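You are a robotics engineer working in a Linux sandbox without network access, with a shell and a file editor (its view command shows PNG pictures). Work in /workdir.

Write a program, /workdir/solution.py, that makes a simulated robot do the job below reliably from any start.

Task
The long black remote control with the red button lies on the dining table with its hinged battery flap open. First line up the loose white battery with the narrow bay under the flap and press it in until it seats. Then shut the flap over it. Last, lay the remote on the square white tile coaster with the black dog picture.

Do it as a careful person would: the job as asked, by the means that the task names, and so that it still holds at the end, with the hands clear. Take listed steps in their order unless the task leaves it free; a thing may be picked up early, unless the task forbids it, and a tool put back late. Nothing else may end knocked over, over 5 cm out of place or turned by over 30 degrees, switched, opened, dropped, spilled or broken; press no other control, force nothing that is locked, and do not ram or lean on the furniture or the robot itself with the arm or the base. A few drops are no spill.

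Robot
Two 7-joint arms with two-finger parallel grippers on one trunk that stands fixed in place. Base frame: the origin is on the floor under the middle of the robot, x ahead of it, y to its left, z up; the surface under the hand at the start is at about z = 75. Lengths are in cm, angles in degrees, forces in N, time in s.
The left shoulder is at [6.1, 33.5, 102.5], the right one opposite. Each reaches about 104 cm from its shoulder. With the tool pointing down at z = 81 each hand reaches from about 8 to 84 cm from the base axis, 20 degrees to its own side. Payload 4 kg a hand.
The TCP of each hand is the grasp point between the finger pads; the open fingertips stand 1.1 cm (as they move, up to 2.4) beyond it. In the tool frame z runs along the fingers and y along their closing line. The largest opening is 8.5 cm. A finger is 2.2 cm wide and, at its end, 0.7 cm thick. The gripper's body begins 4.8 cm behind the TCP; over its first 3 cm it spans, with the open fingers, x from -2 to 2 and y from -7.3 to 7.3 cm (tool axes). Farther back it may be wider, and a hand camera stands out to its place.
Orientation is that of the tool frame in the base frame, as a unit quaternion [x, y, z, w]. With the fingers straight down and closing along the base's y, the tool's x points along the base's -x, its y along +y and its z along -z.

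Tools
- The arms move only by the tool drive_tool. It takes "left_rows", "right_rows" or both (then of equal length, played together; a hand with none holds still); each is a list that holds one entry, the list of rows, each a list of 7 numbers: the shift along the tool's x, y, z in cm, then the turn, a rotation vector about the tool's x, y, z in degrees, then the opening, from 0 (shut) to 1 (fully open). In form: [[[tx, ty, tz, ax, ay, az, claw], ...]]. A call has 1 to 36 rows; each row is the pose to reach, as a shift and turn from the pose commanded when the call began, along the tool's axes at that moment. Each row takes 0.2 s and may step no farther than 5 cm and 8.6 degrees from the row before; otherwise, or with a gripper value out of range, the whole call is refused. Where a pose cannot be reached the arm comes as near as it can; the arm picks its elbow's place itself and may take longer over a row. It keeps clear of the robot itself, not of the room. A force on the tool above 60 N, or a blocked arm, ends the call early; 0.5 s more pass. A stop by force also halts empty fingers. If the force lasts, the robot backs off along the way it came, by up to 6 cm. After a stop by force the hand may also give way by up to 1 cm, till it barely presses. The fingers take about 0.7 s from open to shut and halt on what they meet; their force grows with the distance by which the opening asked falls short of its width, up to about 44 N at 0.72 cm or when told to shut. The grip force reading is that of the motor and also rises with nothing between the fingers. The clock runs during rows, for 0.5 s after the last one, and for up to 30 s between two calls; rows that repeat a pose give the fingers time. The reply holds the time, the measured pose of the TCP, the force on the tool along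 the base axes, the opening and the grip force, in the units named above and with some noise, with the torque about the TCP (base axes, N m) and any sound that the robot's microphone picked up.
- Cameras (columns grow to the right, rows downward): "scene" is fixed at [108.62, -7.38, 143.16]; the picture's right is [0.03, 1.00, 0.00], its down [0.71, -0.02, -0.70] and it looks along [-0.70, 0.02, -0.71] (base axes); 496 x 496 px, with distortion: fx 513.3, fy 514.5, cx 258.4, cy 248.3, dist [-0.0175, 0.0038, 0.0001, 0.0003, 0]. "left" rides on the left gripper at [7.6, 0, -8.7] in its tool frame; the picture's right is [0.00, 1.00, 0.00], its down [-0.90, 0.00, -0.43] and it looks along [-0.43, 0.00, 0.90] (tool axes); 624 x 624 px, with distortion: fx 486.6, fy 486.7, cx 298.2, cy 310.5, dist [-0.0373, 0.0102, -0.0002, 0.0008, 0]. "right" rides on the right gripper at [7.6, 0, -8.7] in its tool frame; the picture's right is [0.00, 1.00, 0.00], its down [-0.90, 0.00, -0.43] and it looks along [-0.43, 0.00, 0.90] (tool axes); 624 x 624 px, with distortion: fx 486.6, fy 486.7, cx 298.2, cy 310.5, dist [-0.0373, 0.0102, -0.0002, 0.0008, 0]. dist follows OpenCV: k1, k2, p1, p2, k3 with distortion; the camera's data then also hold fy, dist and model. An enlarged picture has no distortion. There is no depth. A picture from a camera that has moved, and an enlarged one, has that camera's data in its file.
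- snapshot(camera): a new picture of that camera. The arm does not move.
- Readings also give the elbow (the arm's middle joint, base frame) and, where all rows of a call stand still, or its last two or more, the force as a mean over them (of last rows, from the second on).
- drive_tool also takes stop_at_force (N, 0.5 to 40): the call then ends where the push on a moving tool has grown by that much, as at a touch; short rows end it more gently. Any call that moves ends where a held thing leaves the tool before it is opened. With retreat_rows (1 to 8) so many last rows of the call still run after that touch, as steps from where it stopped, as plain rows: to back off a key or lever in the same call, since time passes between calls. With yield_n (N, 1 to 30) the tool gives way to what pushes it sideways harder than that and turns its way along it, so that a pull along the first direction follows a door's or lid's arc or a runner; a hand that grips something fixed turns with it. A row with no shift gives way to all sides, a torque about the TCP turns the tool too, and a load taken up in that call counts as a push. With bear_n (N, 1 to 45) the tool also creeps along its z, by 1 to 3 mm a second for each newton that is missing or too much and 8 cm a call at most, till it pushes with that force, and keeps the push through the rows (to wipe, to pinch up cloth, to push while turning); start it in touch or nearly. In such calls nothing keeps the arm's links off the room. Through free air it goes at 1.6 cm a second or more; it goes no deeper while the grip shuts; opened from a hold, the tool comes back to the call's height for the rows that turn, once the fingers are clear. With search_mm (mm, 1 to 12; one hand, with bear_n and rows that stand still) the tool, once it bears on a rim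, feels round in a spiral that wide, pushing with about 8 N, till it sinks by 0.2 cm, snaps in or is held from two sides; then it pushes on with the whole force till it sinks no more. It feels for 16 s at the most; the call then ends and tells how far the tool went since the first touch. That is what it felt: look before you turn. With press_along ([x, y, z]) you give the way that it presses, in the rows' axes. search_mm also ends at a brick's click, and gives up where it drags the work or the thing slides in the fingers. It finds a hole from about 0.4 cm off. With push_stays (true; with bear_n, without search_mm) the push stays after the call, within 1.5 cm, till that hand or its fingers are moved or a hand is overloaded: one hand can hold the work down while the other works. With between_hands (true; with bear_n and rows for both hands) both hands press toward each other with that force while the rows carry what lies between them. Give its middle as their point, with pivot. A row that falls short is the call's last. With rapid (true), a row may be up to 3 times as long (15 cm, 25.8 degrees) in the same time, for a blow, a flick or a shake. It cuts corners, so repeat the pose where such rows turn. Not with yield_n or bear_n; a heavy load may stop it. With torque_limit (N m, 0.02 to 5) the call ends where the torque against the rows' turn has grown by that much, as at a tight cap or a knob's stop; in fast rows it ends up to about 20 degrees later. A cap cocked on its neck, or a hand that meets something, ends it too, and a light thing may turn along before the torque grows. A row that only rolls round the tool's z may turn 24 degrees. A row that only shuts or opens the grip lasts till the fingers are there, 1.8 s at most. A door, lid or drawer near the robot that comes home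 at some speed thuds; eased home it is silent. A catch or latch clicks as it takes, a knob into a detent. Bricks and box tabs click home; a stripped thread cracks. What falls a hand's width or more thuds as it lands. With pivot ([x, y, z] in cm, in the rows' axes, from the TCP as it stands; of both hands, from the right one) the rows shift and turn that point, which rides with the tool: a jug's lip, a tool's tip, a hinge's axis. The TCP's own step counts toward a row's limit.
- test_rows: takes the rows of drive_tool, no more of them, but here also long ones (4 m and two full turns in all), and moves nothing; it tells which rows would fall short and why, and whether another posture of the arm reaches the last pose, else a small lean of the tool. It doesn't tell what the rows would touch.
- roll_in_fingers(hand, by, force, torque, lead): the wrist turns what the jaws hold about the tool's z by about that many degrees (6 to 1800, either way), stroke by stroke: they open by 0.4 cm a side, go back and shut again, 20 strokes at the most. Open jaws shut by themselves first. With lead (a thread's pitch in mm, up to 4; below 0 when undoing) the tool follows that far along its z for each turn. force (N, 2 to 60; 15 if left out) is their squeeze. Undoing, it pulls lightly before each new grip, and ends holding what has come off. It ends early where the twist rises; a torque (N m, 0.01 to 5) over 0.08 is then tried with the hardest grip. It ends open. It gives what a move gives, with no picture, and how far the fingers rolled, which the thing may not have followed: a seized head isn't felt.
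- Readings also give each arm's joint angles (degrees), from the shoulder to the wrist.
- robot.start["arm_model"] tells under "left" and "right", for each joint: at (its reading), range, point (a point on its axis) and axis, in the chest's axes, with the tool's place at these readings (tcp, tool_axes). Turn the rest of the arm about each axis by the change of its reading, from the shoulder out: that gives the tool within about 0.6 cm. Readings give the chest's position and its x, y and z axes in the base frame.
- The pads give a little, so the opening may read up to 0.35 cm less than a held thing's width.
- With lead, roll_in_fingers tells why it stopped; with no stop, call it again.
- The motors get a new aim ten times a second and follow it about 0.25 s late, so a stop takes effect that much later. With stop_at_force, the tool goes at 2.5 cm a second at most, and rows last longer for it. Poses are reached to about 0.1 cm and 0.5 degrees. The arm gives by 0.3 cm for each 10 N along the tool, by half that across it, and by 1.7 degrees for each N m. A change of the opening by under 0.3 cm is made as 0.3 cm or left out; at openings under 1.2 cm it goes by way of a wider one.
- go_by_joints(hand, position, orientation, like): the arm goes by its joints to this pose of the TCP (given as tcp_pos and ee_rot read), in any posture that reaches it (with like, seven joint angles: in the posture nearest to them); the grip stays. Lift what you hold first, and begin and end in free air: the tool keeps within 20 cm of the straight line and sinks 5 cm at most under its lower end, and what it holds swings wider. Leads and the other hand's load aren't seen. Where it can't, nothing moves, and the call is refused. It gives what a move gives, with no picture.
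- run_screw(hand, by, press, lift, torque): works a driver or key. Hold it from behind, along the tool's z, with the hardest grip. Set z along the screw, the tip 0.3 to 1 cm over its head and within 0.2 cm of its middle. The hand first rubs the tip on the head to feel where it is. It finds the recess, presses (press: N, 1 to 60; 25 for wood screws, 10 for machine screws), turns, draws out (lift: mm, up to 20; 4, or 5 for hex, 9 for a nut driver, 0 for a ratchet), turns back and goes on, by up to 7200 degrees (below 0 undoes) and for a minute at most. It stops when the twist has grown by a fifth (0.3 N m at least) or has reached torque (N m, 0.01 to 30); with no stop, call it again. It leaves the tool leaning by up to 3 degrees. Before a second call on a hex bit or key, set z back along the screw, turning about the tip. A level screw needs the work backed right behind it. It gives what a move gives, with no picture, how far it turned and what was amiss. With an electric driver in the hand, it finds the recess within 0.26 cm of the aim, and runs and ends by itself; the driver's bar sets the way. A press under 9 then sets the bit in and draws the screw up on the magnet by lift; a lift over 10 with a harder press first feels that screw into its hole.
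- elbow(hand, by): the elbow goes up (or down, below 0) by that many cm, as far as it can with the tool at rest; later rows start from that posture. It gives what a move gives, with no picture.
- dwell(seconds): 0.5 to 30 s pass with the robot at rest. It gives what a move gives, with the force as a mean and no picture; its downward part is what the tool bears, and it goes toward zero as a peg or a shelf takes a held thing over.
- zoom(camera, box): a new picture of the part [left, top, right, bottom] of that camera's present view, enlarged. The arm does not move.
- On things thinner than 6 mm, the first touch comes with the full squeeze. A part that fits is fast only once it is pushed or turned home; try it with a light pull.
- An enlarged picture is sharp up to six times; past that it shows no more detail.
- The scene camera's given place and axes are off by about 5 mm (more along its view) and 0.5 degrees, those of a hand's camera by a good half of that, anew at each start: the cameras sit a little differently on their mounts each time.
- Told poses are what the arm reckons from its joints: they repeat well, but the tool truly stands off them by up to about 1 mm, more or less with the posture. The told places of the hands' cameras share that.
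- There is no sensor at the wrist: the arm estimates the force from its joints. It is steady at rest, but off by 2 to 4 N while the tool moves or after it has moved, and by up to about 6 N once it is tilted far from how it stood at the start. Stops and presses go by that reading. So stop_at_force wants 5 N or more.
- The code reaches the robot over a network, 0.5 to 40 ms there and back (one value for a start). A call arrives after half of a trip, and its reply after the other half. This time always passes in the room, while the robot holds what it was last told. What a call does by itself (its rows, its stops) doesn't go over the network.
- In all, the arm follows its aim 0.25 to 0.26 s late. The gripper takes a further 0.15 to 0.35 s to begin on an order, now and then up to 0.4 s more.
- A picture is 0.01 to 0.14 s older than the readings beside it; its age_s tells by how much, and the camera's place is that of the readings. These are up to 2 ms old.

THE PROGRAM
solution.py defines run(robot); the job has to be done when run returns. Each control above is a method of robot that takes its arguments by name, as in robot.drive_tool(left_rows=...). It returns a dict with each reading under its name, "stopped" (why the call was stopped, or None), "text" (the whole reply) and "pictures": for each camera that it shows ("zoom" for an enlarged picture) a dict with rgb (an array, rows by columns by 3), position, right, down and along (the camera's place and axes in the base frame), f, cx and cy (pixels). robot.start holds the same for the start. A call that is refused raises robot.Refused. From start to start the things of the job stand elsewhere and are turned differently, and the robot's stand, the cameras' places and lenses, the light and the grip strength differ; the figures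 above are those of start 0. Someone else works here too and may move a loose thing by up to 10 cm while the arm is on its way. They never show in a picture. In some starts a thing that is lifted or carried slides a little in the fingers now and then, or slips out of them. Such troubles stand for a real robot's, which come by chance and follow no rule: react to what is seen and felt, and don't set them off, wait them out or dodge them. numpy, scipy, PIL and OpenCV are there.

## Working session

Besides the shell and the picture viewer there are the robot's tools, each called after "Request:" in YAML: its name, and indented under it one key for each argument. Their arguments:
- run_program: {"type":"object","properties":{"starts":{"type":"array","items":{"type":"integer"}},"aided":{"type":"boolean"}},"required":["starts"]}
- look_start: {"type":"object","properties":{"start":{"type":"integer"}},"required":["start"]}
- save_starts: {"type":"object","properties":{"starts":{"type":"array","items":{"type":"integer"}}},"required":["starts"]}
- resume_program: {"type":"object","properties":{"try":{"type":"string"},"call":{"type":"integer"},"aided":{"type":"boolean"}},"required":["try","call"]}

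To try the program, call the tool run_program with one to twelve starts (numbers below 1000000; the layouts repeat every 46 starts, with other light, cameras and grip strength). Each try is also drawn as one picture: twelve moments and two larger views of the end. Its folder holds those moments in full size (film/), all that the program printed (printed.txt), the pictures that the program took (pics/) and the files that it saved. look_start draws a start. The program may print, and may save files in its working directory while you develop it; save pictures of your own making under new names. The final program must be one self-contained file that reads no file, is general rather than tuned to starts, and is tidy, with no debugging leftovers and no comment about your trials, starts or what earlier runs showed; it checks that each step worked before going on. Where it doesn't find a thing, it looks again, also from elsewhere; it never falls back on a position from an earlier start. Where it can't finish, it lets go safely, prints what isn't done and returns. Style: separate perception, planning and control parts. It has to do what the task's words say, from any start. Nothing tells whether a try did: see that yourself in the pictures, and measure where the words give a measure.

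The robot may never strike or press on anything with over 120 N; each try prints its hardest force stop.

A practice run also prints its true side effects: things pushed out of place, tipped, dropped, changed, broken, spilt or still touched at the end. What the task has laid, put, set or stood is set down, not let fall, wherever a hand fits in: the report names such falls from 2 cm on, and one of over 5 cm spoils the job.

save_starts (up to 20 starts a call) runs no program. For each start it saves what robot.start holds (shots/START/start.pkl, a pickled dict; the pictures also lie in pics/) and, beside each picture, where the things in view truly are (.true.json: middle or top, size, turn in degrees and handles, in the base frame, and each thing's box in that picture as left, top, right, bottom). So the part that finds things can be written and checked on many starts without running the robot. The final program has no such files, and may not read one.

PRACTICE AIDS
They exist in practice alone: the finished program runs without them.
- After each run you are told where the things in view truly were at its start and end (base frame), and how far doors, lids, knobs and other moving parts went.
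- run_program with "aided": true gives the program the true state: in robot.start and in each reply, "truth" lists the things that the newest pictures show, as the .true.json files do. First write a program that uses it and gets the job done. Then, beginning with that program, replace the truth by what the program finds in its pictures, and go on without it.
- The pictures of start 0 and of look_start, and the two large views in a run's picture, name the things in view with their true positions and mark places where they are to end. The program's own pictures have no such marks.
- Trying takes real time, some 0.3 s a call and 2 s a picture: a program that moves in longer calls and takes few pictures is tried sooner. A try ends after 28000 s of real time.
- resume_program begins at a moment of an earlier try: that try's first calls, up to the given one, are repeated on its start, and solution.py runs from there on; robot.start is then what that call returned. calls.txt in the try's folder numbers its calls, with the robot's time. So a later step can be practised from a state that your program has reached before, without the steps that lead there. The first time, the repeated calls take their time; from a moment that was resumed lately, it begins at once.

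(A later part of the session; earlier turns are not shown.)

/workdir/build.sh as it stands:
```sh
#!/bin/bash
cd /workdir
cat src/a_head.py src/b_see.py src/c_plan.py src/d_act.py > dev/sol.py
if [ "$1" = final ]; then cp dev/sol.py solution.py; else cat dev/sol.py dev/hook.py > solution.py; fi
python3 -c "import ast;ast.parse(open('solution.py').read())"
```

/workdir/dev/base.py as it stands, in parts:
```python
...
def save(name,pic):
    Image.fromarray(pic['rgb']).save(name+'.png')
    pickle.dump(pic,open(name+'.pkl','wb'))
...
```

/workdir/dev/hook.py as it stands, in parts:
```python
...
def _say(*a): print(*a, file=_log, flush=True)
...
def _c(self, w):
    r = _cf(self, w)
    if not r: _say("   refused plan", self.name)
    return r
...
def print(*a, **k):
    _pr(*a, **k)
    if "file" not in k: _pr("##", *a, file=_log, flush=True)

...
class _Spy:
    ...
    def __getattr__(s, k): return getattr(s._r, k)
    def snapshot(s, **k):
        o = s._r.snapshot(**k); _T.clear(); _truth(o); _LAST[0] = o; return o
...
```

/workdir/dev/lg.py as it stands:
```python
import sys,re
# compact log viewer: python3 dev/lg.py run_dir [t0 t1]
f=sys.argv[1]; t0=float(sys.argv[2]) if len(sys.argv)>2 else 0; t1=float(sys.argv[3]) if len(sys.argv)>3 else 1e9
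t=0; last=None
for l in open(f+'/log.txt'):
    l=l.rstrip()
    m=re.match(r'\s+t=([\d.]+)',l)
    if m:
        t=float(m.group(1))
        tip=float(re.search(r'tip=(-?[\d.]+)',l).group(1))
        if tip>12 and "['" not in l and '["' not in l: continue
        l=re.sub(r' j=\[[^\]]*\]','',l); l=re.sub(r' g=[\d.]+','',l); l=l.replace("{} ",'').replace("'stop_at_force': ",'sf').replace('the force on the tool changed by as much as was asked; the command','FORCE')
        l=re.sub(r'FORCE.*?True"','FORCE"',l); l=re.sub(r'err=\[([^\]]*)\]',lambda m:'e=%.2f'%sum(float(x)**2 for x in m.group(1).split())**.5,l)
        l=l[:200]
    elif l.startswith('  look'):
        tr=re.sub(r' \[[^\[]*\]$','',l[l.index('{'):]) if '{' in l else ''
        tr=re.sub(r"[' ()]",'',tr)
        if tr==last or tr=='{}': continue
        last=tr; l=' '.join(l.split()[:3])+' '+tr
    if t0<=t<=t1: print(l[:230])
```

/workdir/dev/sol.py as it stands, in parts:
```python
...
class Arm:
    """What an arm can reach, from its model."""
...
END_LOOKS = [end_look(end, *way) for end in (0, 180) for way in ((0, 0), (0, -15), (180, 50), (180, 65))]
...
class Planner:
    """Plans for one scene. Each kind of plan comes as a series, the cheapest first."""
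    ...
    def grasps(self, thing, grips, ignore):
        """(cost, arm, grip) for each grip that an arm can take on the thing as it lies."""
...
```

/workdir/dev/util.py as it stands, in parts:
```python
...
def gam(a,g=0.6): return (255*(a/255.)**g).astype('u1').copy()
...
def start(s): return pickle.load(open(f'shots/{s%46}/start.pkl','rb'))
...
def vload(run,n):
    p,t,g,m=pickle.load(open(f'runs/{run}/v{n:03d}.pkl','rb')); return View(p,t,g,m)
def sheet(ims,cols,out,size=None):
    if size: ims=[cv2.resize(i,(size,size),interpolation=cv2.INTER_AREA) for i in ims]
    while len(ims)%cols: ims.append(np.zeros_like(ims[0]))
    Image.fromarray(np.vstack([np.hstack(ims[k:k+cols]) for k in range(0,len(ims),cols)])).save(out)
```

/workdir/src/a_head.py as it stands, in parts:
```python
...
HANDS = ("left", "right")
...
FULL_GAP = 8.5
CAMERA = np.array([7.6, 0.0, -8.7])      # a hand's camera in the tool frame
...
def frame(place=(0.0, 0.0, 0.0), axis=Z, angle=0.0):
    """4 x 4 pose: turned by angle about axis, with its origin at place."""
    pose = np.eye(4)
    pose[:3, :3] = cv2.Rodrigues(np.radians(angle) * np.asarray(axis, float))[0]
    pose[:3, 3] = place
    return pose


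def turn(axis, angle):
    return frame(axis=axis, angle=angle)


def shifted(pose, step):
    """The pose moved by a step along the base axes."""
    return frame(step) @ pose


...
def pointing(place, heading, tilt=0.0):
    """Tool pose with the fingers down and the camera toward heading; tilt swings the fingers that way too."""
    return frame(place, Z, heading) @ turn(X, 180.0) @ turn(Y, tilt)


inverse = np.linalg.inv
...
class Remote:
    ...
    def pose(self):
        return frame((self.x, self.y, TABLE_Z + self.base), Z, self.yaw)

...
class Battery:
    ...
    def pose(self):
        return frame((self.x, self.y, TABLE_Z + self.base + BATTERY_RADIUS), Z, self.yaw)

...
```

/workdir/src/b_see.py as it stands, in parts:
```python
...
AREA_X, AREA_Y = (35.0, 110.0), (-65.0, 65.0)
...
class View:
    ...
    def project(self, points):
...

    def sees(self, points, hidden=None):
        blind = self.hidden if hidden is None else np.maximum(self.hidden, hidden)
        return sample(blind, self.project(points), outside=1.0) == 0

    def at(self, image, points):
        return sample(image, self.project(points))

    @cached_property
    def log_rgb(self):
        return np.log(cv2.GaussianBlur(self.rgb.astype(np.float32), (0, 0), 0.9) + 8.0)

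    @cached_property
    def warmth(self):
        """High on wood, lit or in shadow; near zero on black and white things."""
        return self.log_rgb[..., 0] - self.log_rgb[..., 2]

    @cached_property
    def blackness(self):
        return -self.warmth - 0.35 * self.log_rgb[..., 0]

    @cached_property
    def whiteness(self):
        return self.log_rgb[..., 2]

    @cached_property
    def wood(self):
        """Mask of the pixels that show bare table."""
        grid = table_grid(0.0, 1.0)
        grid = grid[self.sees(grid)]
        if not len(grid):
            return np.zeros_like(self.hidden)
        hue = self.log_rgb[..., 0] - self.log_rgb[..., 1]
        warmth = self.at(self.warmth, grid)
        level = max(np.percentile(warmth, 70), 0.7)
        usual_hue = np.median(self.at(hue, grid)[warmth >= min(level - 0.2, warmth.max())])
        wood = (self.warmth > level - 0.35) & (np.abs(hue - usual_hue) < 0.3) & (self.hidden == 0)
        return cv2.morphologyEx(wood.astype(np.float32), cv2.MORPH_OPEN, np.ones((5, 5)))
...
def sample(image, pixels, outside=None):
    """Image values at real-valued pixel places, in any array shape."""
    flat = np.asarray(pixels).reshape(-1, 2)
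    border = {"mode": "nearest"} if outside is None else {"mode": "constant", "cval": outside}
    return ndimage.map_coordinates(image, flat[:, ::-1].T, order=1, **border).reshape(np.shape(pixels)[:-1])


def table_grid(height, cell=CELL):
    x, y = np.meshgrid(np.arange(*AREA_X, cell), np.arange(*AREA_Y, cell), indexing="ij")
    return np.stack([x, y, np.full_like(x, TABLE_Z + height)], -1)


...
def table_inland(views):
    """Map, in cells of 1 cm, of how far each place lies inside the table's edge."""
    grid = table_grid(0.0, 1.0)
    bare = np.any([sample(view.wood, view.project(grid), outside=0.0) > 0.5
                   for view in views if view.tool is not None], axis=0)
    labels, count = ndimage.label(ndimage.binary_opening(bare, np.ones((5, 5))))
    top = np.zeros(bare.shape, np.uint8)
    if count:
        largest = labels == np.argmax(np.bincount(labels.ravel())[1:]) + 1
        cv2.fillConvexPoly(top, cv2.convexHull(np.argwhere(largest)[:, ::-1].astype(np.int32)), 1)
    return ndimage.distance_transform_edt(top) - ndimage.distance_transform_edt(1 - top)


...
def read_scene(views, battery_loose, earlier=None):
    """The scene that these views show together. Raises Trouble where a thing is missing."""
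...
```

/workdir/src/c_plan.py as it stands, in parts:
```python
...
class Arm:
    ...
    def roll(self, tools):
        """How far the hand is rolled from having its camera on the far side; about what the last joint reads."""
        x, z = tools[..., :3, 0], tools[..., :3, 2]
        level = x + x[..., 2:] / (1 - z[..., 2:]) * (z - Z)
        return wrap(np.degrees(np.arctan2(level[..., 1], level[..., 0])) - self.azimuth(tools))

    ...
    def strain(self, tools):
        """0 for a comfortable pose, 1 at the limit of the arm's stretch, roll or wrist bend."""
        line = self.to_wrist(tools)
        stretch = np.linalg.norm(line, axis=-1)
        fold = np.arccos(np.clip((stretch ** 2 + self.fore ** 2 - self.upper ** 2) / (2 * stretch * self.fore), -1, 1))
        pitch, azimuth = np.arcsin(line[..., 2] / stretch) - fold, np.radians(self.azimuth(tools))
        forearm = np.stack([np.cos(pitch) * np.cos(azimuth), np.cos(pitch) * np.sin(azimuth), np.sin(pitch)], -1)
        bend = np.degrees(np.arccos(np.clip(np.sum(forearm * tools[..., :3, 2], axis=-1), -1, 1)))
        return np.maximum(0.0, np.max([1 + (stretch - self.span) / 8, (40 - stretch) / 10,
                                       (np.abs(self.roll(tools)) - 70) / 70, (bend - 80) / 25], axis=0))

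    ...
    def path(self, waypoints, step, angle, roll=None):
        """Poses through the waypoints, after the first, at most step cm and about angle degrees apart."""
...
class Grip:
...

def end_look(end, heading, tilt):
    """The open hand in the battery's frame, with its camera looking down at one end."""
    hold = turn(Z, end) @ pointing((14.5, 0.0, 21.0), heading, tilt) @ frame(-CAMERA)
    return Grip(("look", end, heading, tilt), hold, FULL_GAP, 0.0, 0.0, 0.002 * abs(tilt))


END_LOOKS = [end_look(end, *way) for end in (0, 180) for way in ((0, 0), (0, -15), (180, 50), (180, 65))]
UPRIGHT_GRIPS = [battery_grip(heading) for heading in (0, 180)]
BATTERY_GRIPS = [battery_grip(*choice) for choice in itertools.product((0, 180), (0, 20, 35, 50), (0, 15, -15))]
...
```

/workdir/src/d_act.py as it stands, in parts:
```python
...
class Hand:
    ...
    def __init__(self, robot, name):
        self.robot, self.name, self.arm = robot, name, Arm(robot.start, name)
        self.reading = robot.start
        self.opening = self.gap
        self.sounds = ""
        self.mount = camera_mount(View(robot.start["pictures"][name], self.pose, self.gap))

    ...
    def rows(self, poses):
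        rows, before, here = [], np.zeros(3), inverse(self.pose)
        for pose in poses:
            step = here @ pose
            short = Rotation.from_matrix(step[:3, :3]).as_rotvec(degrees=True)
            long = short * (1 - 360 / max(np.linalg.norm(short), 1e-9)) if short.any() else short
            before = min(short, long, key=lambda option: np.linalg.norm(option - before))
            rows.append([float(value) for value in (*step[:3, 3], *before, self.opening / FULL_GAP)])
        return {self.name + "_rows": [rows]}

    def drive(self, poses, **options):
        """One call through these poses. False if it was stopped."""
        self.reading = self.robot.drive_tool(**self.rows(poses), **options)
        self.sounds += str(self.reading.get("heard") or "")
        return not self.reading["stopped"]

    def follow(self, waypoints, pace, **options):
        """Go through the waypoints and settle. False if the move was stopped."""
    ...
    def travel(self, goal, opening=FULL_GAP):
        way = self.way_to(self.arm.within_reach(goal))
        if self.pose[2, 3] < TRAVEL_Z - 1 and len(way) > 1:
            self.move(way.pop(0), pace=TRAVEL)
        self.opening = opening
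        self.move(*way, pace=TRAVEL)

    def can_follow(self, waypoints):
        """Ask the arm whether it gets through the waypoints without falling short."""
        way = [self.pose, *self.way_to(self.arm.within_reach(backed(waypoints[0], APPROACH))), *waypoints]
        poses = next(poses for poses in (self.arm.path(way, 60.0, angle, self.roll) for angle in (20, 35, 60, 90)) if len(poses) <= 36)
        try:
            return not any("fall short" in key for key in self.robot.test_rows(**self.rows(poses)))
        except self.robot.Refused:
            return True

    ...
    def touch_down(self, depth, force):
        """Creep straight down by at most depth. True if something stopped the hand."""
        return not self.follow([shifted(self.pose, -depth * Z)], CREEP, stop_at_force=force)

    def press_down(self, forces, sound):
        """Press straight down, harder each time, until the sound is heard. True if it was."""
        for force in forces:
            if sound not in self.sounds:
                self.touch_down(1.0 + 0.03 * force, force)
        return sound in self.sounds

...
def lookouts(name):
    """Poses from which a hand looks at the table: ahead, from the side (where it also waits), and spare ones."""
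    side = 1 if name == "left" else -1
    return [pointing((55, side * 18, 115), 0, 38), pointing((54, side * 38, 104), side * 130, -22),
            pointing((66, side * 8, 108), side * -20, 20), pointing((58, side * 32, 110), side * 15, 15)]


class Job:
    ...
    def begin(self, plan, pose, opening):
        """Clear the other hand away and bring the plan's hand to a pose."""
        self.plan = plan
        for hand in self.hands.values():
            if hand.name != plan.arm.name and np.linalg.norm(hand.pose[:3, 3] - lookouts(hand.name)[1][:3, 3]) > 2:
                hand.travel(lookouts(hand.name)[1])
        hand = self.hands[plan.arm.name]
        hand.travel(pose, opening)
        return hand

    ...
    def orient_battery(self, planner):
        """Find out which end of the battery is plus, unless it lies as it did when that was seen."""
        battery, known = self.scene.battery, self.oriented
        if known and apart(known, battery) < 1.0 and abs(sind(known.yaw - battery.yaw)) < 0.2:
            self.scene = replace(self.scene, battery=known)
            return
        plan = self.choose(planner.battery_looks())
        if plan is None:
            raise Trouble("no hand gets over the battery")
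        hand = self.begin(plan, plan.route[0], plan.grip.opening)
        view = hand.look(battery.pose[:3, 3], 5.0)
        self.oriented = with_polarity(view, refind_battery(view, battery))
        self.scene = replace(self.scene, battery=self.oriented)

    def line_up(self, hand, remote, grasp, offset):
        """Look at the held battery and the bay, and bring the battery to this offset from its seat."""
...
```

```bash
cd /workdir && for s in 0 2 26; do stat -c '%y %n' runs/015_start$s/v001.pkl runs/015_start$s/log.txt runs/015_start$s/film.png; done; python3 dev/lg.py runs/015_start2 | grep -v '^  t=' | cut -c1-200; sed -n 1,22p runs/015_start0/calls.txt; cat > dev/t1.py <<'E'
from util import *
vs=[vload('015_start26',n) for n in (3,4,5,6,7)]
sc=read_scene(vs,True); d=start(26)
P=Planner([Arm(d,h) for h in HANDS],sc,Counter())
print(sc.battery, len(sc.clutter), np.sort(np.linalg.norm(sc.clutter-sc.battery.pose[:3,3],axis=1))[:10])
for c,a,g in P.grasps(sc.battery,END_LOOKS,{'battery'}): print(c,a.name,g.name)
from PIL import Image
ims=[gam(v.rgb,0.7) for v in vs[:4]]
for im,v in zip(ims,vs):
    for p in v.project(sc.clutter): cv2.circle(im,tuple(int(x) for x in np.clip(p,-1e4,1e4)),1,(0,255,0),-1)
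sheet(ims,2,'pics/a.png')
E
python3 dev/t1.py
```

```text
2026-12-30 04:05:01.670041222 +0000 runs/015_start0/v001.pkl
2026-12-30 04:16:22.056151403 +0000 runs/015_start0/log.txt
1970-01-01 00:00:00.000000000 +0000 runs/015_start0/film.png
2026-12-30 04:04:59.905089847 +0000 runs/015_start2/v001.pkl
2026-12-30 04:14:56.744148285 +0000 runs/015_start2/log.txt
1970-01-01 00:00:00.000000000 +0000 runs/015_start2/film.png
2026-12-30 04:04:59.644190573 +0000 runs/015_start26/v001.pkl
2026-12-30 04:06:53.680130630 +0000 runs/015_start26/log.txt
1970-01-01 00:00:00.000000000 +0000 runs/015_start26/film.png
look 3 left {ontrol:[85.6,8.0,76.0],-72.0,0,yflap:118.0,oaster:[57.8,3.2,75.4],127.0,0,attery:[68.1,25.0,75.7],180.0,0}
    read_scene R[85.47, 8.05, 287.89, 118.85, 0.0] B[68.13, 25.12, -0.32, 0.0] C[57.73, 3.36, 36.54] views [3, 4, 5, 6, 7]
PLAN right ('look', 180, 180, 50) None [[55.4, 25.2, 85.3]]
    refind_battery 9 B[67.97, 24.95, -0.25, 0.0] m0.97 s1.00
    nub_contrast 1.219
   refused plan left
   refused plan left
   refused plan left
   refused plan left
## Moving the remote control with the right hand.
PLAN right ('body', -2.3, 90, 42) R[67.0, -17.0, 225.0, 118.85, 0.0] [[82.3, 7.0, 77.3], [82.3, 7.0, 79.8], [73.5, -3.8, 79.8], [64.6, -14.6, 79.8], [64.6, -14.6, 77.3]]
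    refind_remote 10 R[85.45, 7.93, 288.05, 117.71, 0.0] m0.92 s1.00
    refind_remote 11 R[85.5, 7.92, 287.99, 117.51, 0.0] m0.82 s1.00
look 12 right {ontrol:[67.1,-17.1,76.0],-135.0,0,yflap:118.2,oaster:[57.8,3.2,75.4],127.0,0,attery:[68.1,25.0,75.7],180.0,0}
    read_scene R[66.82, -16.86, 224.85, 117.29, 0.0] B[68.19, 25.12, -0.2, 0.0] C[57.78, 3.37, 36.55] views [12, 13, 14, 15, 16]
## Putting the battery into the bay with the left hand.
PLAN left ('battery', 180, 0, 0) None [[68.0, 25.0, 77.8], [68.0, 25.0, 80.8], [64.2, 7.2, 80.9], [60.5, -10.5, 80.9], [60.5, -10.5, 80.9], [62.1, -12.1, 78.1]]
    refind_battery 17 B[68.03, 24.98, 179.58, 0.0] m0.97 s1.00
    refind_battery 18 B[68.02, 24.96, 179.68, 0.0] m0.97 s1.00
    nub_contrast 0.103
look 19 left {ontrol:[67.1,-17.1,76.0],-135.0,0,yflap:118.2,oaster:[57.8,3.2,75.4],127.0,0,attery:[60.9,-10.9,78.9],-135.0,17}
    battery_in_hand [-0.02  0.    2.12] pitch -0.0 m0.98 s0.46
    refind_remote 19 R[67.03, -17.17, 224.82, 120.04, 0.0] m0.65 s0.40
look 20 left {ontrol:[67.1,-17.1,76.0],-135.0,0,yflap:118.2,oaster:[57.8,3.2,75.4],127.0,0,attery:[62.5,-12.4,78.1],-135.0,17}
    battery_in_hand [-0.02  0.    2.12] pitch -0.0 m0.98 s0.46
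    refind_remote 20 R[67.02, -17.13, 224.89, 117.79, 0.0] m0.74 s0.47
look 21 left {ontrol:[66.9,-17.0,76.0],-134.0,0,yflap:119.0,oaster:[57.8,3.2,75.4],127.0,0,attery:[62.5,-12.5,76.1],-135.0,18}
    read_scene R[66.62, -16.74, 225.22, 118.27, 0.0] None C[57.73, 3.37, 36.56] views [21, 22, 23, 24, 25]
PLAN right ('press', 90) 90 [[68.0, -18.1, 88.2], [68.0, -18.1, 83.2], [63.1, -13.3, 83.4], [61.6, -11.8, 79.7], [62.1, -12.2, 79.2], [62.1, -12.2, 87.4]]
    refind_remote 26 R[66.82, -16.91, 224.9, 117.53, 0.0] m0.96 s0.63
    battery_in_bay 26 B[62.51, -12.54, 224.42, 0.94] m0.97 s1.00
## Shutting the flap with the right hand.
look 27 right {ontrol:[67.0,-16.9,76.0],-135.0,0,yflap:-0.0,oaster:[57.8,3.2,75.4],127.0,0,attery:[62.5,-12.4,76.1],-135.0,18}
    read_scene R[66.73, -16.65, 224.4, 0.0, 0.0] None C[57.71, 3.37, 36.56] views [27, 28, 29, 30, 31]
## Laying the remote control on the coaster with the right hand.
PLAN right ('body', 1.0, 90, 0) R[57.71, 3.37, 230.0, 0.0, 0.8] [[67.4, -17.4, 76.9], [67.4, -17.4, 80.2], [63.0, -7.3, 80.2], [58.5, 2.7, 80.2], [58.5, 2.7, 77.7]]
    refind_remote 32 R[66.95, -16.82, 225.03, -1.14, 0.0] m0.82 s1.00
    refind_remote 33 R[66.95, -16.82, 225.11, -0.98, 0.0] m0.71 s0.93
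look 34 right {ontrol:[57.8,3.4,76.8],-129.0,0,yflap:-0.0,oaster:[57.8,3.2,75.4],127.0,0,attery:[52.9,7.5,76.9],-130.0,18}
## Trouble: the coaster is not in sight.
    read_scene R[57.55, 3.68, 229.99, 0.0, 0.8] None C[57.85, 3.31, 36.95] views [39, 40, 41, 42, 43, 44, 45, 46, 47]
## Done: the battery is seated, the flap is shut and the remote control lies on the coaster.
cpu 28
1 5.4 s drive_tool
2 8.2 s drive_tool
3 8.2 s snapshot
4 13.6 s drive_tool
5 15.1 s drive_tool
6 15.1 s snapshot
7 20.4 s drive_tool
8 23.2 s drive_tool
9 23.2 s snapshot
10 28.6 s drive_tool
11 30.1 s drive_tool
12 30.1 s snapshot
13 30.1 s snapshot
14 35.9 s test_rows
15 41.2 s drive_tool
16 46.5 s drive_tool
17 48.8 s drive_tool
18 48.8 s snapshot
19 48.9 s zoom
20 49.4 s test_rows
21 49.4 s test_rows
22 49.4 s test_rows
Battery(x=68.2494500469797, y=19.888783504982307, yaw=0.19558883478097247, base=0.0) 2324 [13.75245408 13.77425109 13.7806952  13.79682667 13.80244761 13.81855369
 13.86830895 13.88110684 13.89631462 13.90270215]
```

View /workdir/pics/a.png

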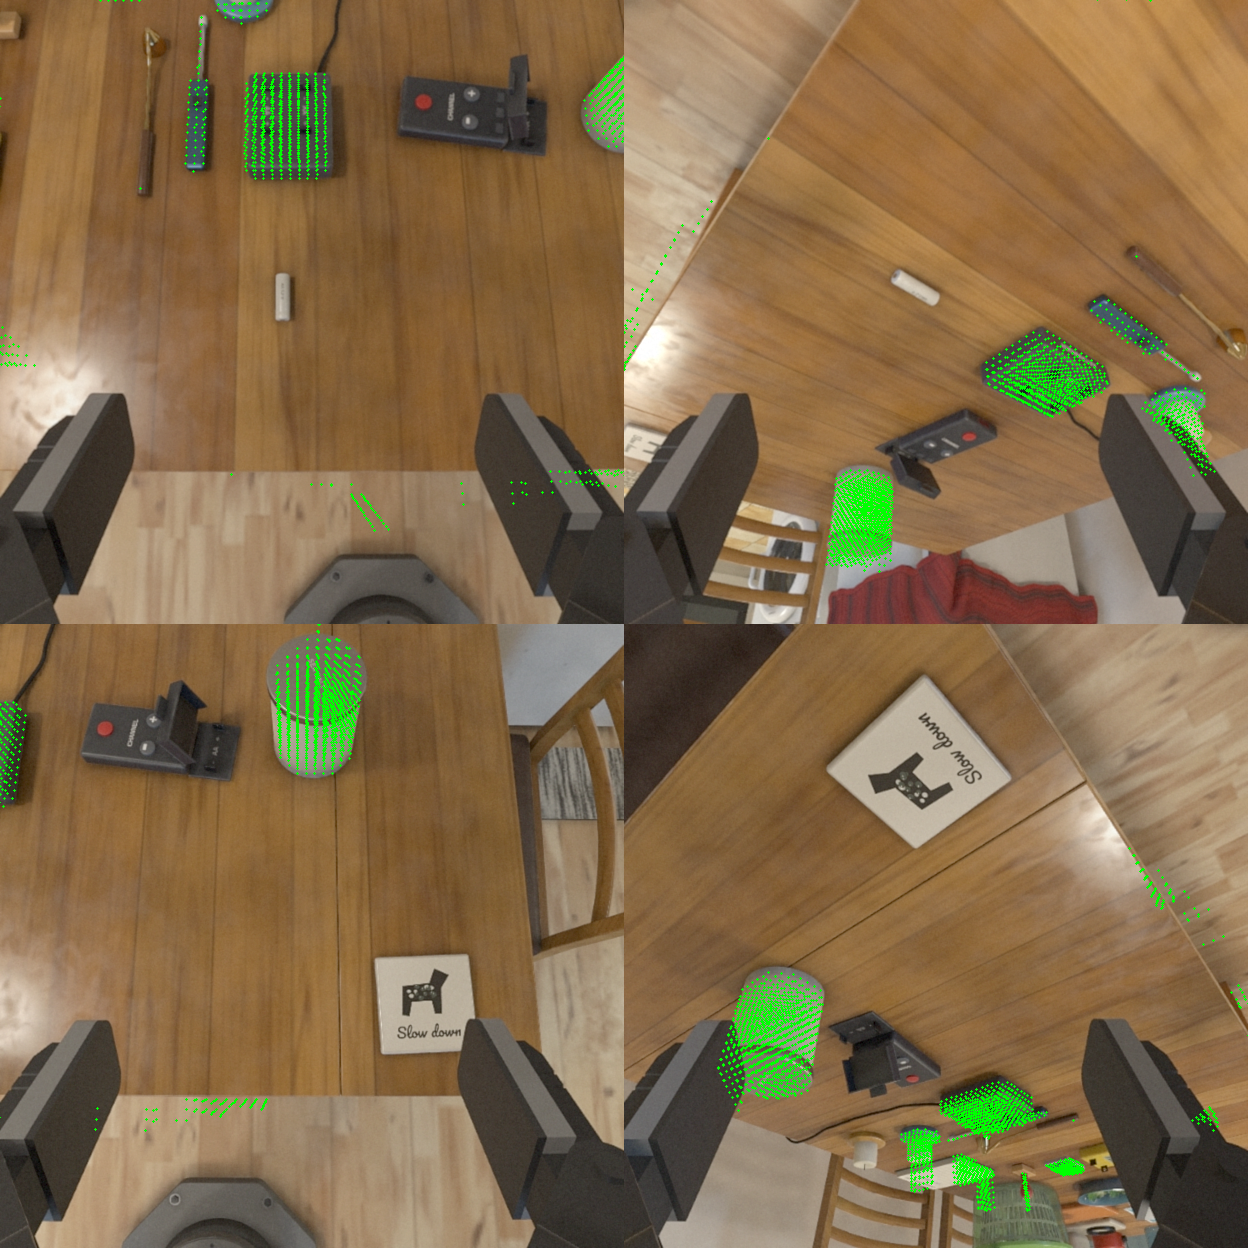

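```bash
cd /workdir && cat > dev/sub.py <<'E'
def sub(p,*pairs):
    p='/workdir/src/'+p; s=open(p).read()
    for a,b in pairs:
        assert s.count(a)==1,(p,a,s.count(a))
        s=s.replace(a,b)
    open(p,'w').write(s)
E
python3 - <<'E'
import sys; sys.path.insert(0,'/workdir/dev')
from sub import sub
sub('b_see.py',
('''    bare = np.any([sample(view.wood, view.project(grid), outside=0.0) > 0.5
                   for view in views if view.tool is not None], axis=0)
''','''    votes = [view.sees(grid) * np.where(view.at(view.wood, grid) > 0.5, 1, -2) for view in views if view.tool is not None]
    bare = np.sum(votes, axis=0) > 0
'''))
sub('c_plan.py',
('''def end_look(end, heading, tilt):
    """The open hand in the battery's frame, with its camera looking down at one end."""
    hold = turn(Z, end) @ pointing((14.5, 0.0, 21.0), heading, tilt) @ frame(-CAMERA)
    return Grip(("look", end, heading, tilt), hold, FULL_GAP, 0.0, 0.0, 0.002 * abs(tilt))


END_LOOKS = [end_look(end, *way) for end in (0, 180) for way in ((0, 0), (0, -15), (180, 50), (180, 65))]
''','''def end_look(end, out, heading, tilt):
    """The open hand in the battery's frame, with its camera this far out from the middle and looking down at one end."""
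    hold = turn(Z, end) @ pointing((out, 0.0, 19.0), heading, tilt) @ frame(-CAMERA)
    return Grip(("look", end, out, heading, tilt), hold, FULL_GAP, 0.0, 0.0, 0.03 * (14 - out) + 0.004 * tilt)


END_LOOKS = [end_look(end, out, *way) for end in (0, 180) for out in (8, 11, 14) for way in ((0, 0), (180, 45), (180, 60))]
'''))
sub('d_act.py',
('''        self.reading = robot.start
''','''        self.reading = robot.start
        self.aim = self.pose             # the commanded pose; it differs from the measured one after a push
'''),
("inverse(self.pose)\n        for pose in poses:","inverse(self.aim)\n        for pose in poses:"),
('''        self.sounds += str(self.reading.get("heard") or "")
''','''        self.sounds += str(self.reading.get("heard") or "")
        ran_through = not self.reading["stopped"] and not any("out of reach" in key for key in self.reading)
        self.aim = poses[-1] if ran_through and np.linalg.norm(poses[-1][:3, 3] - self.pose[:3, 3]) > 0.35 else self.pose
'''),
('''                self.touch_down(1.0 + 0.03 * force, force)
''','''                self.drive([shifted(self.pose, -depth * Z) for depth in np.linspace(0, 1.0 + 0.1 * force, 25)[1:]],
                           stop_at_force=force)
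'''),
('''        self.scene = replace(self.scene, battery=self.oriented)
''','''        self.scene = replace(self.scene, battery=self.oriented)
        hand.park()
'''),
('''            if hand.name != plan.arm.name and np.linalg.norm(hand.pose[:3, 3] - lookouts(hand.name)[1][:3, 3]) > 2:
                hand.travel(lookouts(hand.name)[1])
''','''            if hand.name != plan.arm.name:
                hand.park()
'''),
('''    def can_follow(self''','''    def park(self):
        waiting = lookouts(self.name)[1]
        if np.linalg.norm(self.pose[:3, 3] - waiting[:3, 3]) > 2:
            self.travel(waiting)

    def can_follow(self'''))
s=open('/workdir/dev/hook.py').read()
s=s.replace('''    def snapshot(s''','''    def test_rows(s, **k):
        o = s._r.test_rows(**k)
        if any("fall short" in x for x in o): _say("   test_rows", len(list(k.values())[0][0]), o["text"][:420].replace("\\n", " | "))
        return o
    def snapshot(s''').replace('''    if not r: _say("   refused plan", self.name)''','''    if not r: _say("   refused plan", self.name, [p[:3, 3].round(1).tolist() for p in w], [round(float(self.arm.roll(p))) for p in w])''')
open('/workdir/dev/hook.py','w').write(s)
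E
./build.sh; cat > dev/t1.py <<'E'
from util import *
def edges(inl):
    xs=np.arange(*AREA_X,1.); ys=np.arange(*AREA_Y,1.)
    return [xs[inl[:,int(y-AREA_Y[0])]>0][0] if (inl[:,int(y-AREA_Y[0])]>0).any() else None for y in (-35,-15,0,15,35)],[ys[inl[int(x-35)]>0][[0,-1]].tolist() for x in (58,75)]
for run,ns,s in (('015_start26',(3,4,5,6,7),26),('015_start0',(3,4,6,7,8),0),('015_start2',(3,4,5,6,7),2),('014_start9',(3,4,5,6,7),9)):
    vs=[vload(run,n) for n in ns]
    sc=read_scene(vs,True); d=start(s); print(run,*edges(sc.inland),len(sc.clutter),sc.clutter[sc.clutter[:,0]<75].shape)
    P=Planner([Arm(d,h) for h in HANDS],sc,Counter())
    print([(round(c,2),a.name,g.name[1:]) for c,a,g in P.grasps(sc.battery,END_LOOKS,{'battery'})][:6])
E
python3 dev/t1.py
```

```text
015_start26 [np.float64(59.0), np.float64(55.0), np.float64(53.0), np.float64(51.0), np.float64(55.0)] [[-33.0, 39.0], [-43.0, 55.0]] 2185 (0, 3)
[(np.float64(0.18), 'right', (180, 14, 180, 45)), (np.float64(0.24), 'right', (180, 14, 180, 60)), (np.float64(0.27), 'right', (180, 11, 180, 45)), (np.float64(0.3), 'left', (0, 8, 0, 0)), (np.float64(0.33), 'right', (180, 11, 180, 60)), (np.float64(0.36), 'right', (180, 8, 180, 45))]
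015_start0 [np.float64(56.0), np.float64(54.0), np.float64(52.0), np.float64(51.0), np.float64(58.0)] [[-48.0, 36.0], [-48.0, 54.0]] 2439 (0, 3)
[(np.float64(0.18), 'right', (180, 14, 180, 45)), (np.float64(0.24), 'right', (180, 14, 180, 60)), (np.float64(0.27), 'right', (180, 11, 180, 45)), (np.float64(0.33), 'right', (180, 11, 180, 60)), (np.float64(0.36), 'right', (180, 8, 180, 45)), (np.float64(0.4), 'left', (0, 8, 0, 0))]
015_start2 [np.float64(60.0), np.float64(56.0), np.float64(54.0), np.float64(51.0), np.float64(53.0)] [[-27.0, 40.0], [-38.0, 55.0]] 1950 (0, 3)
[(np.float64(0.19), 'right', (180, 14, 180, 45)), (np.float64(0.23), 'left', (0, 8, 0, 0)), (np.float64(0.24), 'right', (180, 14, 180, 60)), (np.float64(0.34), 'right', (180, 11, 180, 45)), (np.float64(0.36), 'right', (180, 11, 180, 60)), (np.float64(0.43), 'left', (0, 11, 0, 0))]
014_start9 [np.float64(61.0), np.float64(56.0), np.float64(53.0), np.float64(51.0), np.float64(55.0)] [[-28.0, 38.0], [-43.0, 55.0]] 2343 (0, 3)
[(np.float64(0.18), 'right', (180, 14, 180, 45)), (np.float64(0.24), 'right', (180, 14, 180, 60)), (np.float64(0.27), 'right', (180, 11, 180, 45)), (np.float64(0.29), 'left', (0, 8, 0, 0)), (np.float64(0.33), 'right', (180, 11, 180, 60)), (np.float64(0.36), 'right', (180, 8, 180, 45))]
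```

```bash
cd /workdir && cat > dev/t1.py <<'E'
from util import *
rows=[]
for run,ns,s in (('015_start26',(3,4,5,6),26),('015_start0',(3,4,6,7),0),('015_start2',(3,4,5,6),2),('014_start9',(3,4,5,6),9)):
    vs=[vload(run,n) for n in ns]; grid=table_grid(0,0.5)
    ims=[]
    for v in vs:
        im=gam(np.stack([v.at(v.rgb[...,k].astype('f4'),grid) for k in range(3)],-1),0.7)
        se=v.sees(grid); w=v.at(v.wood,grid)>0.5
        im[~se]=0; im[se&~w]=im[se&~w]*(0.5,0.6,1)+(0,0,0); im[30,:]=(0,255,0)
        ims.append(im[::-1,::-1])
    rows.append(np.hstack(ims))
Image.fromarray(np.vstack(rows)).resize((1300,750)).save('pics/a.png')
E
python3 dev/t1.py
```

```text
(no output)
```

View /workdir/pics/a.png

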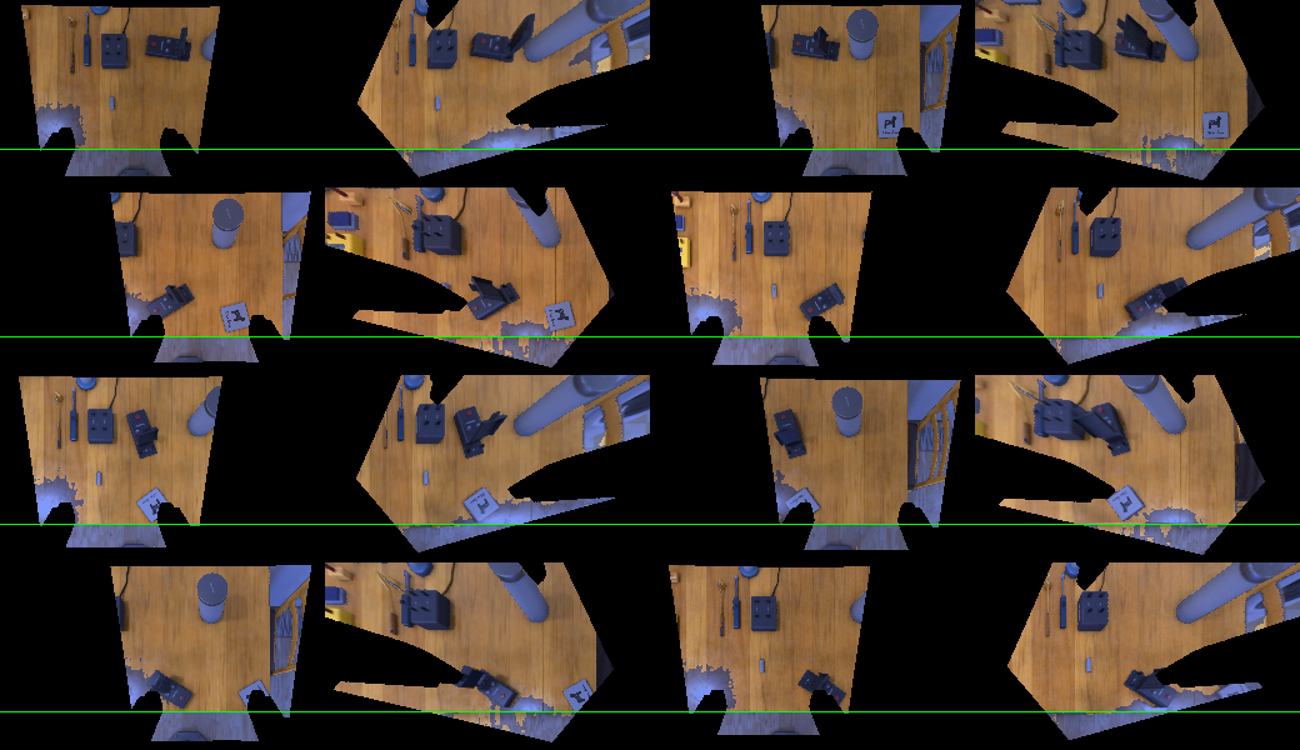

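```bash
cd /workdir && cat > dev/t1.py <<'E'
from util import *
def edges(inl):
    xs=np.arange(*AREA_X,1.); ys=np.arange(*AREA_Y,1.)
    return [int(xs[inl[:,int(y-AREA_Y[0])]>0][0]) if (inl[:,int(y-AREA_Y[0])]>0).any() else None for y in (-35,-15,0,15,35)],[ys[inl[int(x-35)]>0][[0,-1]].astype(int).tolist() for x in (58,75)]
def hull(bare):
    labels, count = ndimage.label(bare)
    top = np.zeros(bare.shape, np.uint8)
    largest = labels == np.argmax(np.bincount(labels.ravel())[1:]) + 1
    cv2.fillConvexPoly(top, cv2.convexHull(np.argwhere(largest)[:, ::-1].astype(np.int32)), 1)
    return top
for run,ns,s in (('015_start26',(3,4,5,6),26),('015_start0',(3,4,6,7),0),('015_start2',(3,4,5,6),2),('014_start9',(3,4,5,6),9)):
    vs=[vload(run,n) for n in ns]; grid=table_grid(0,1.)
    for d in (0.35,0.25,0.2,0.15):
        ms=[]
        for v in vs:
            w=v.at(v.warmth,grid); se=v.sees(grid); lvl=np.percentile(w[se],70)
            ms.append(se&(v.at(v.wood,grid)>0.5)&(w>lvl-d))
        print(run,d,*edges(hull(ndimage.binary_opening(np.any(ms,0),np.ones((5,5))))),'| per view',*edges(hull(np.any([ndimage.binary_opening(m,np.ones((7,7))) for m in ms],0))))
E
python3 dev/t1.py
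```

```text
015_start26 0.35 [54, 48, 45, 47, 50] [[-44, 52], [-44, 58]] | per view [55, 49, 46, 47, 50] [[-43, 45], [-44, 53]]
015_start26 0.25 [54, 51, 50, 50, 50] [[-44, 52], [-44, 57]] | per view [55, 51, 50, 50, 50] [[-43, 45], [-44, 52]]
015_start26 0.2 [54, 51, 51, 51, 51] [[-43, 52], [-43, 57]] | per view [55, 51, 51, 51, 51] [[-43, 45], [-43, 52]]
015_start26 0.15 [54, 51, 51, 51, 51] [[-43, 52], [-43, 56]] | per view [55, 51, 51, 51, 51] [[-43, 45], [-43, 52]]
015_start0 0.35 [54, 49, 47, 47, 50] [[-48, 49], [-48, 58]] | per view [54, 50, 47, 47, 50] [[-48, 43], [-48, 53]]
015_start0 0.25 [54, 50, 49, 48, 50] [[-47, 49], [-48, 58]] | per view [54, 51, 50, 50, 50] [[-47, 43], [-48, 53]]
015_start0 0.2 [54, 51, 50, 50, 50] [[-47, 49], [-48, 58]] | per view [54, 51, 50, 50, 50] [[-47, 43], [-48, 53]]
015_start0 0.15 [54, 51, 50, 50, 50] [[-46, 49], [-48, 58]] | per view [55, 51, 50, 50, 50] [[-43, 43], [-48, 53]]
015_start2 0.35 [50, 48, 47, 47, 49] [[-39, 49], [-39, 58]] | per view [50, 49, 48, 48, 50] [[-39, 44], [-39, 56]]
015_start2 0.25 [50, 50, 50, 50, 50] [[-39, 49], [-39, 58]] | per view [50, 50, 50, 50, 50] [[-39, 44], [-39, 56]]
015_start2 0.2 [50, 50, 50, 50, 50] [[-39, 49], [-39, 58]] | per view [50, 50, 50, 50, 50] [[-39, 44], [-39, 56]]
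015_start2 0.15 [50, 50, 50, 50, 51] [[-39, 49], [-39, 58]] | per view [50, 50, 50, 51, 51] [[-39, 44], [-39, 56]]
014_start9 0.35 [54, 49, 47, 47, 50] [[-38, 53], [-43, 59]] | per view [56, 49, 47, 47, 50] [[-38, 43], [-43, 54]]
014_start9 0.25 [54, 50, 49, 48, 50] [[-38, 53], [-43, 59]] | per view [56, 51, 50, 50, 50] [[-38, 43], [-43, 54]]
014_start9 0.2 [55, 51, 50, 50, 51] [[-37, 53], [-43, 59]] | per view [56, 51, 51, 51, 51] [[-37, 43], [-43, 54]]
014_start9 0.15 [55, 51, 50, 50, 51] [[-37, 53], [-43, 59]] | per view [56, 51, 51, 51, 51] [[-37, 43], [-43, 54]]
```

```bash
cd /workdir && python3 - <<'E'
import sys; sys.path.insert(0,'/workdir/dev')
from sub import sub
sub('b_see.py',
('''    votes = [view.sees(grid) * np.where(view.at(view.wood, grid) > 0.5, 1, -2) for view in views if view.tool is not None]
    bare = np.sum(votes, axis=0) > 0
''','''    bare = np.any([view.sees(grid) & (view.at(view.wood, grid) > 0.5) & (view.at(view.warmth, grid) > view.table_tint[0] - 0.2)
                   for view in views if view.tool is not None], axis=0)
'''),
('''    @cached_property
    def wood(self):
        """Mask of the pixels that show bare table."""
        grid = table_grid(0.0, 1.0)
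        grid = grid[self.sees(grid)]
        if not len(grid):
            return np.zeros_like(self.hidden)
        hue = self.log_rgb[..., 0] - self.log_rgb[..., 1]
        warmth = self.at(self.warmth, grid)
        level = max(np.percentile(warmth, 70), 0.7)
        usual_hue = np.median(self.at(hue, grid)[warmth >= min(level - 0.2, warmth.max())])
        wood = (self.warmth > level - 0.35) & (np.abs(hue - usual_hue) < 0.3) & (self.hidden == 0)
        return cv2.morphologyEx(wood.astype(np.float32), cv2.MORPH_OPEN, np.ones((5, 5)))
''','''    @cached_property
    def hue(self):
        return self.log_rgb[..., 0] - self.log_rgb[..., 1]

    @cached_property
    def table_tint(self):
        """The warmth and the hue of the bare table in this picture."""
        grid = table_grid(0.0, 1.0)
        grid = grid[self.sees(grid)]
        warmth = self.at(self.warmth, grid)
        if np.sum(warmth > 0.7) < 10:
            return np.inf, 0.0
        level = max(np.percentile(warmth, 70), 0.8)
        return level, np.median(self.at(self.hue, grid)[warmth > min(level, warmth.max()) - 0.2])

    @cached_property
    def wood(self):
        """Mask of the pixels that show bare table."""
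        warmth, hue = self.table_tint
        wood = (self.warmth > warmth - 0.35) & (np.abs(self.hue - hue) < 0.3) & (self.hidden == 0)
        return cv2.morphologyEx(wood.astype(np.float32), cv2.MORPH_OPEN, np.ones((5, 5)))
'''))
sub('c_plan.py',
('''        """0 for a comfortable pose, 1 at the limit of the arm's stretch, roll or wrist bend."""''','''        """0 for a comfortable pose, 1 at the limit of the arm's stretch, roll, wrist bend or reach across the body."""'''),
('''        return np.maximum(0.0, np.max([1 + (stretch - self.span) / 8, (40 - stretch) / 10,
''','''        across = -np.sign(self.shoulder[1]) * np.degrees(azimuth)
        return np.maximum(0.0, np.max([1 + (stretch - self.span) / 8, (40 - stretch) / 10, (across - 25) / 45,
'''))
E
./build.sh
```

```text
(no output)
```

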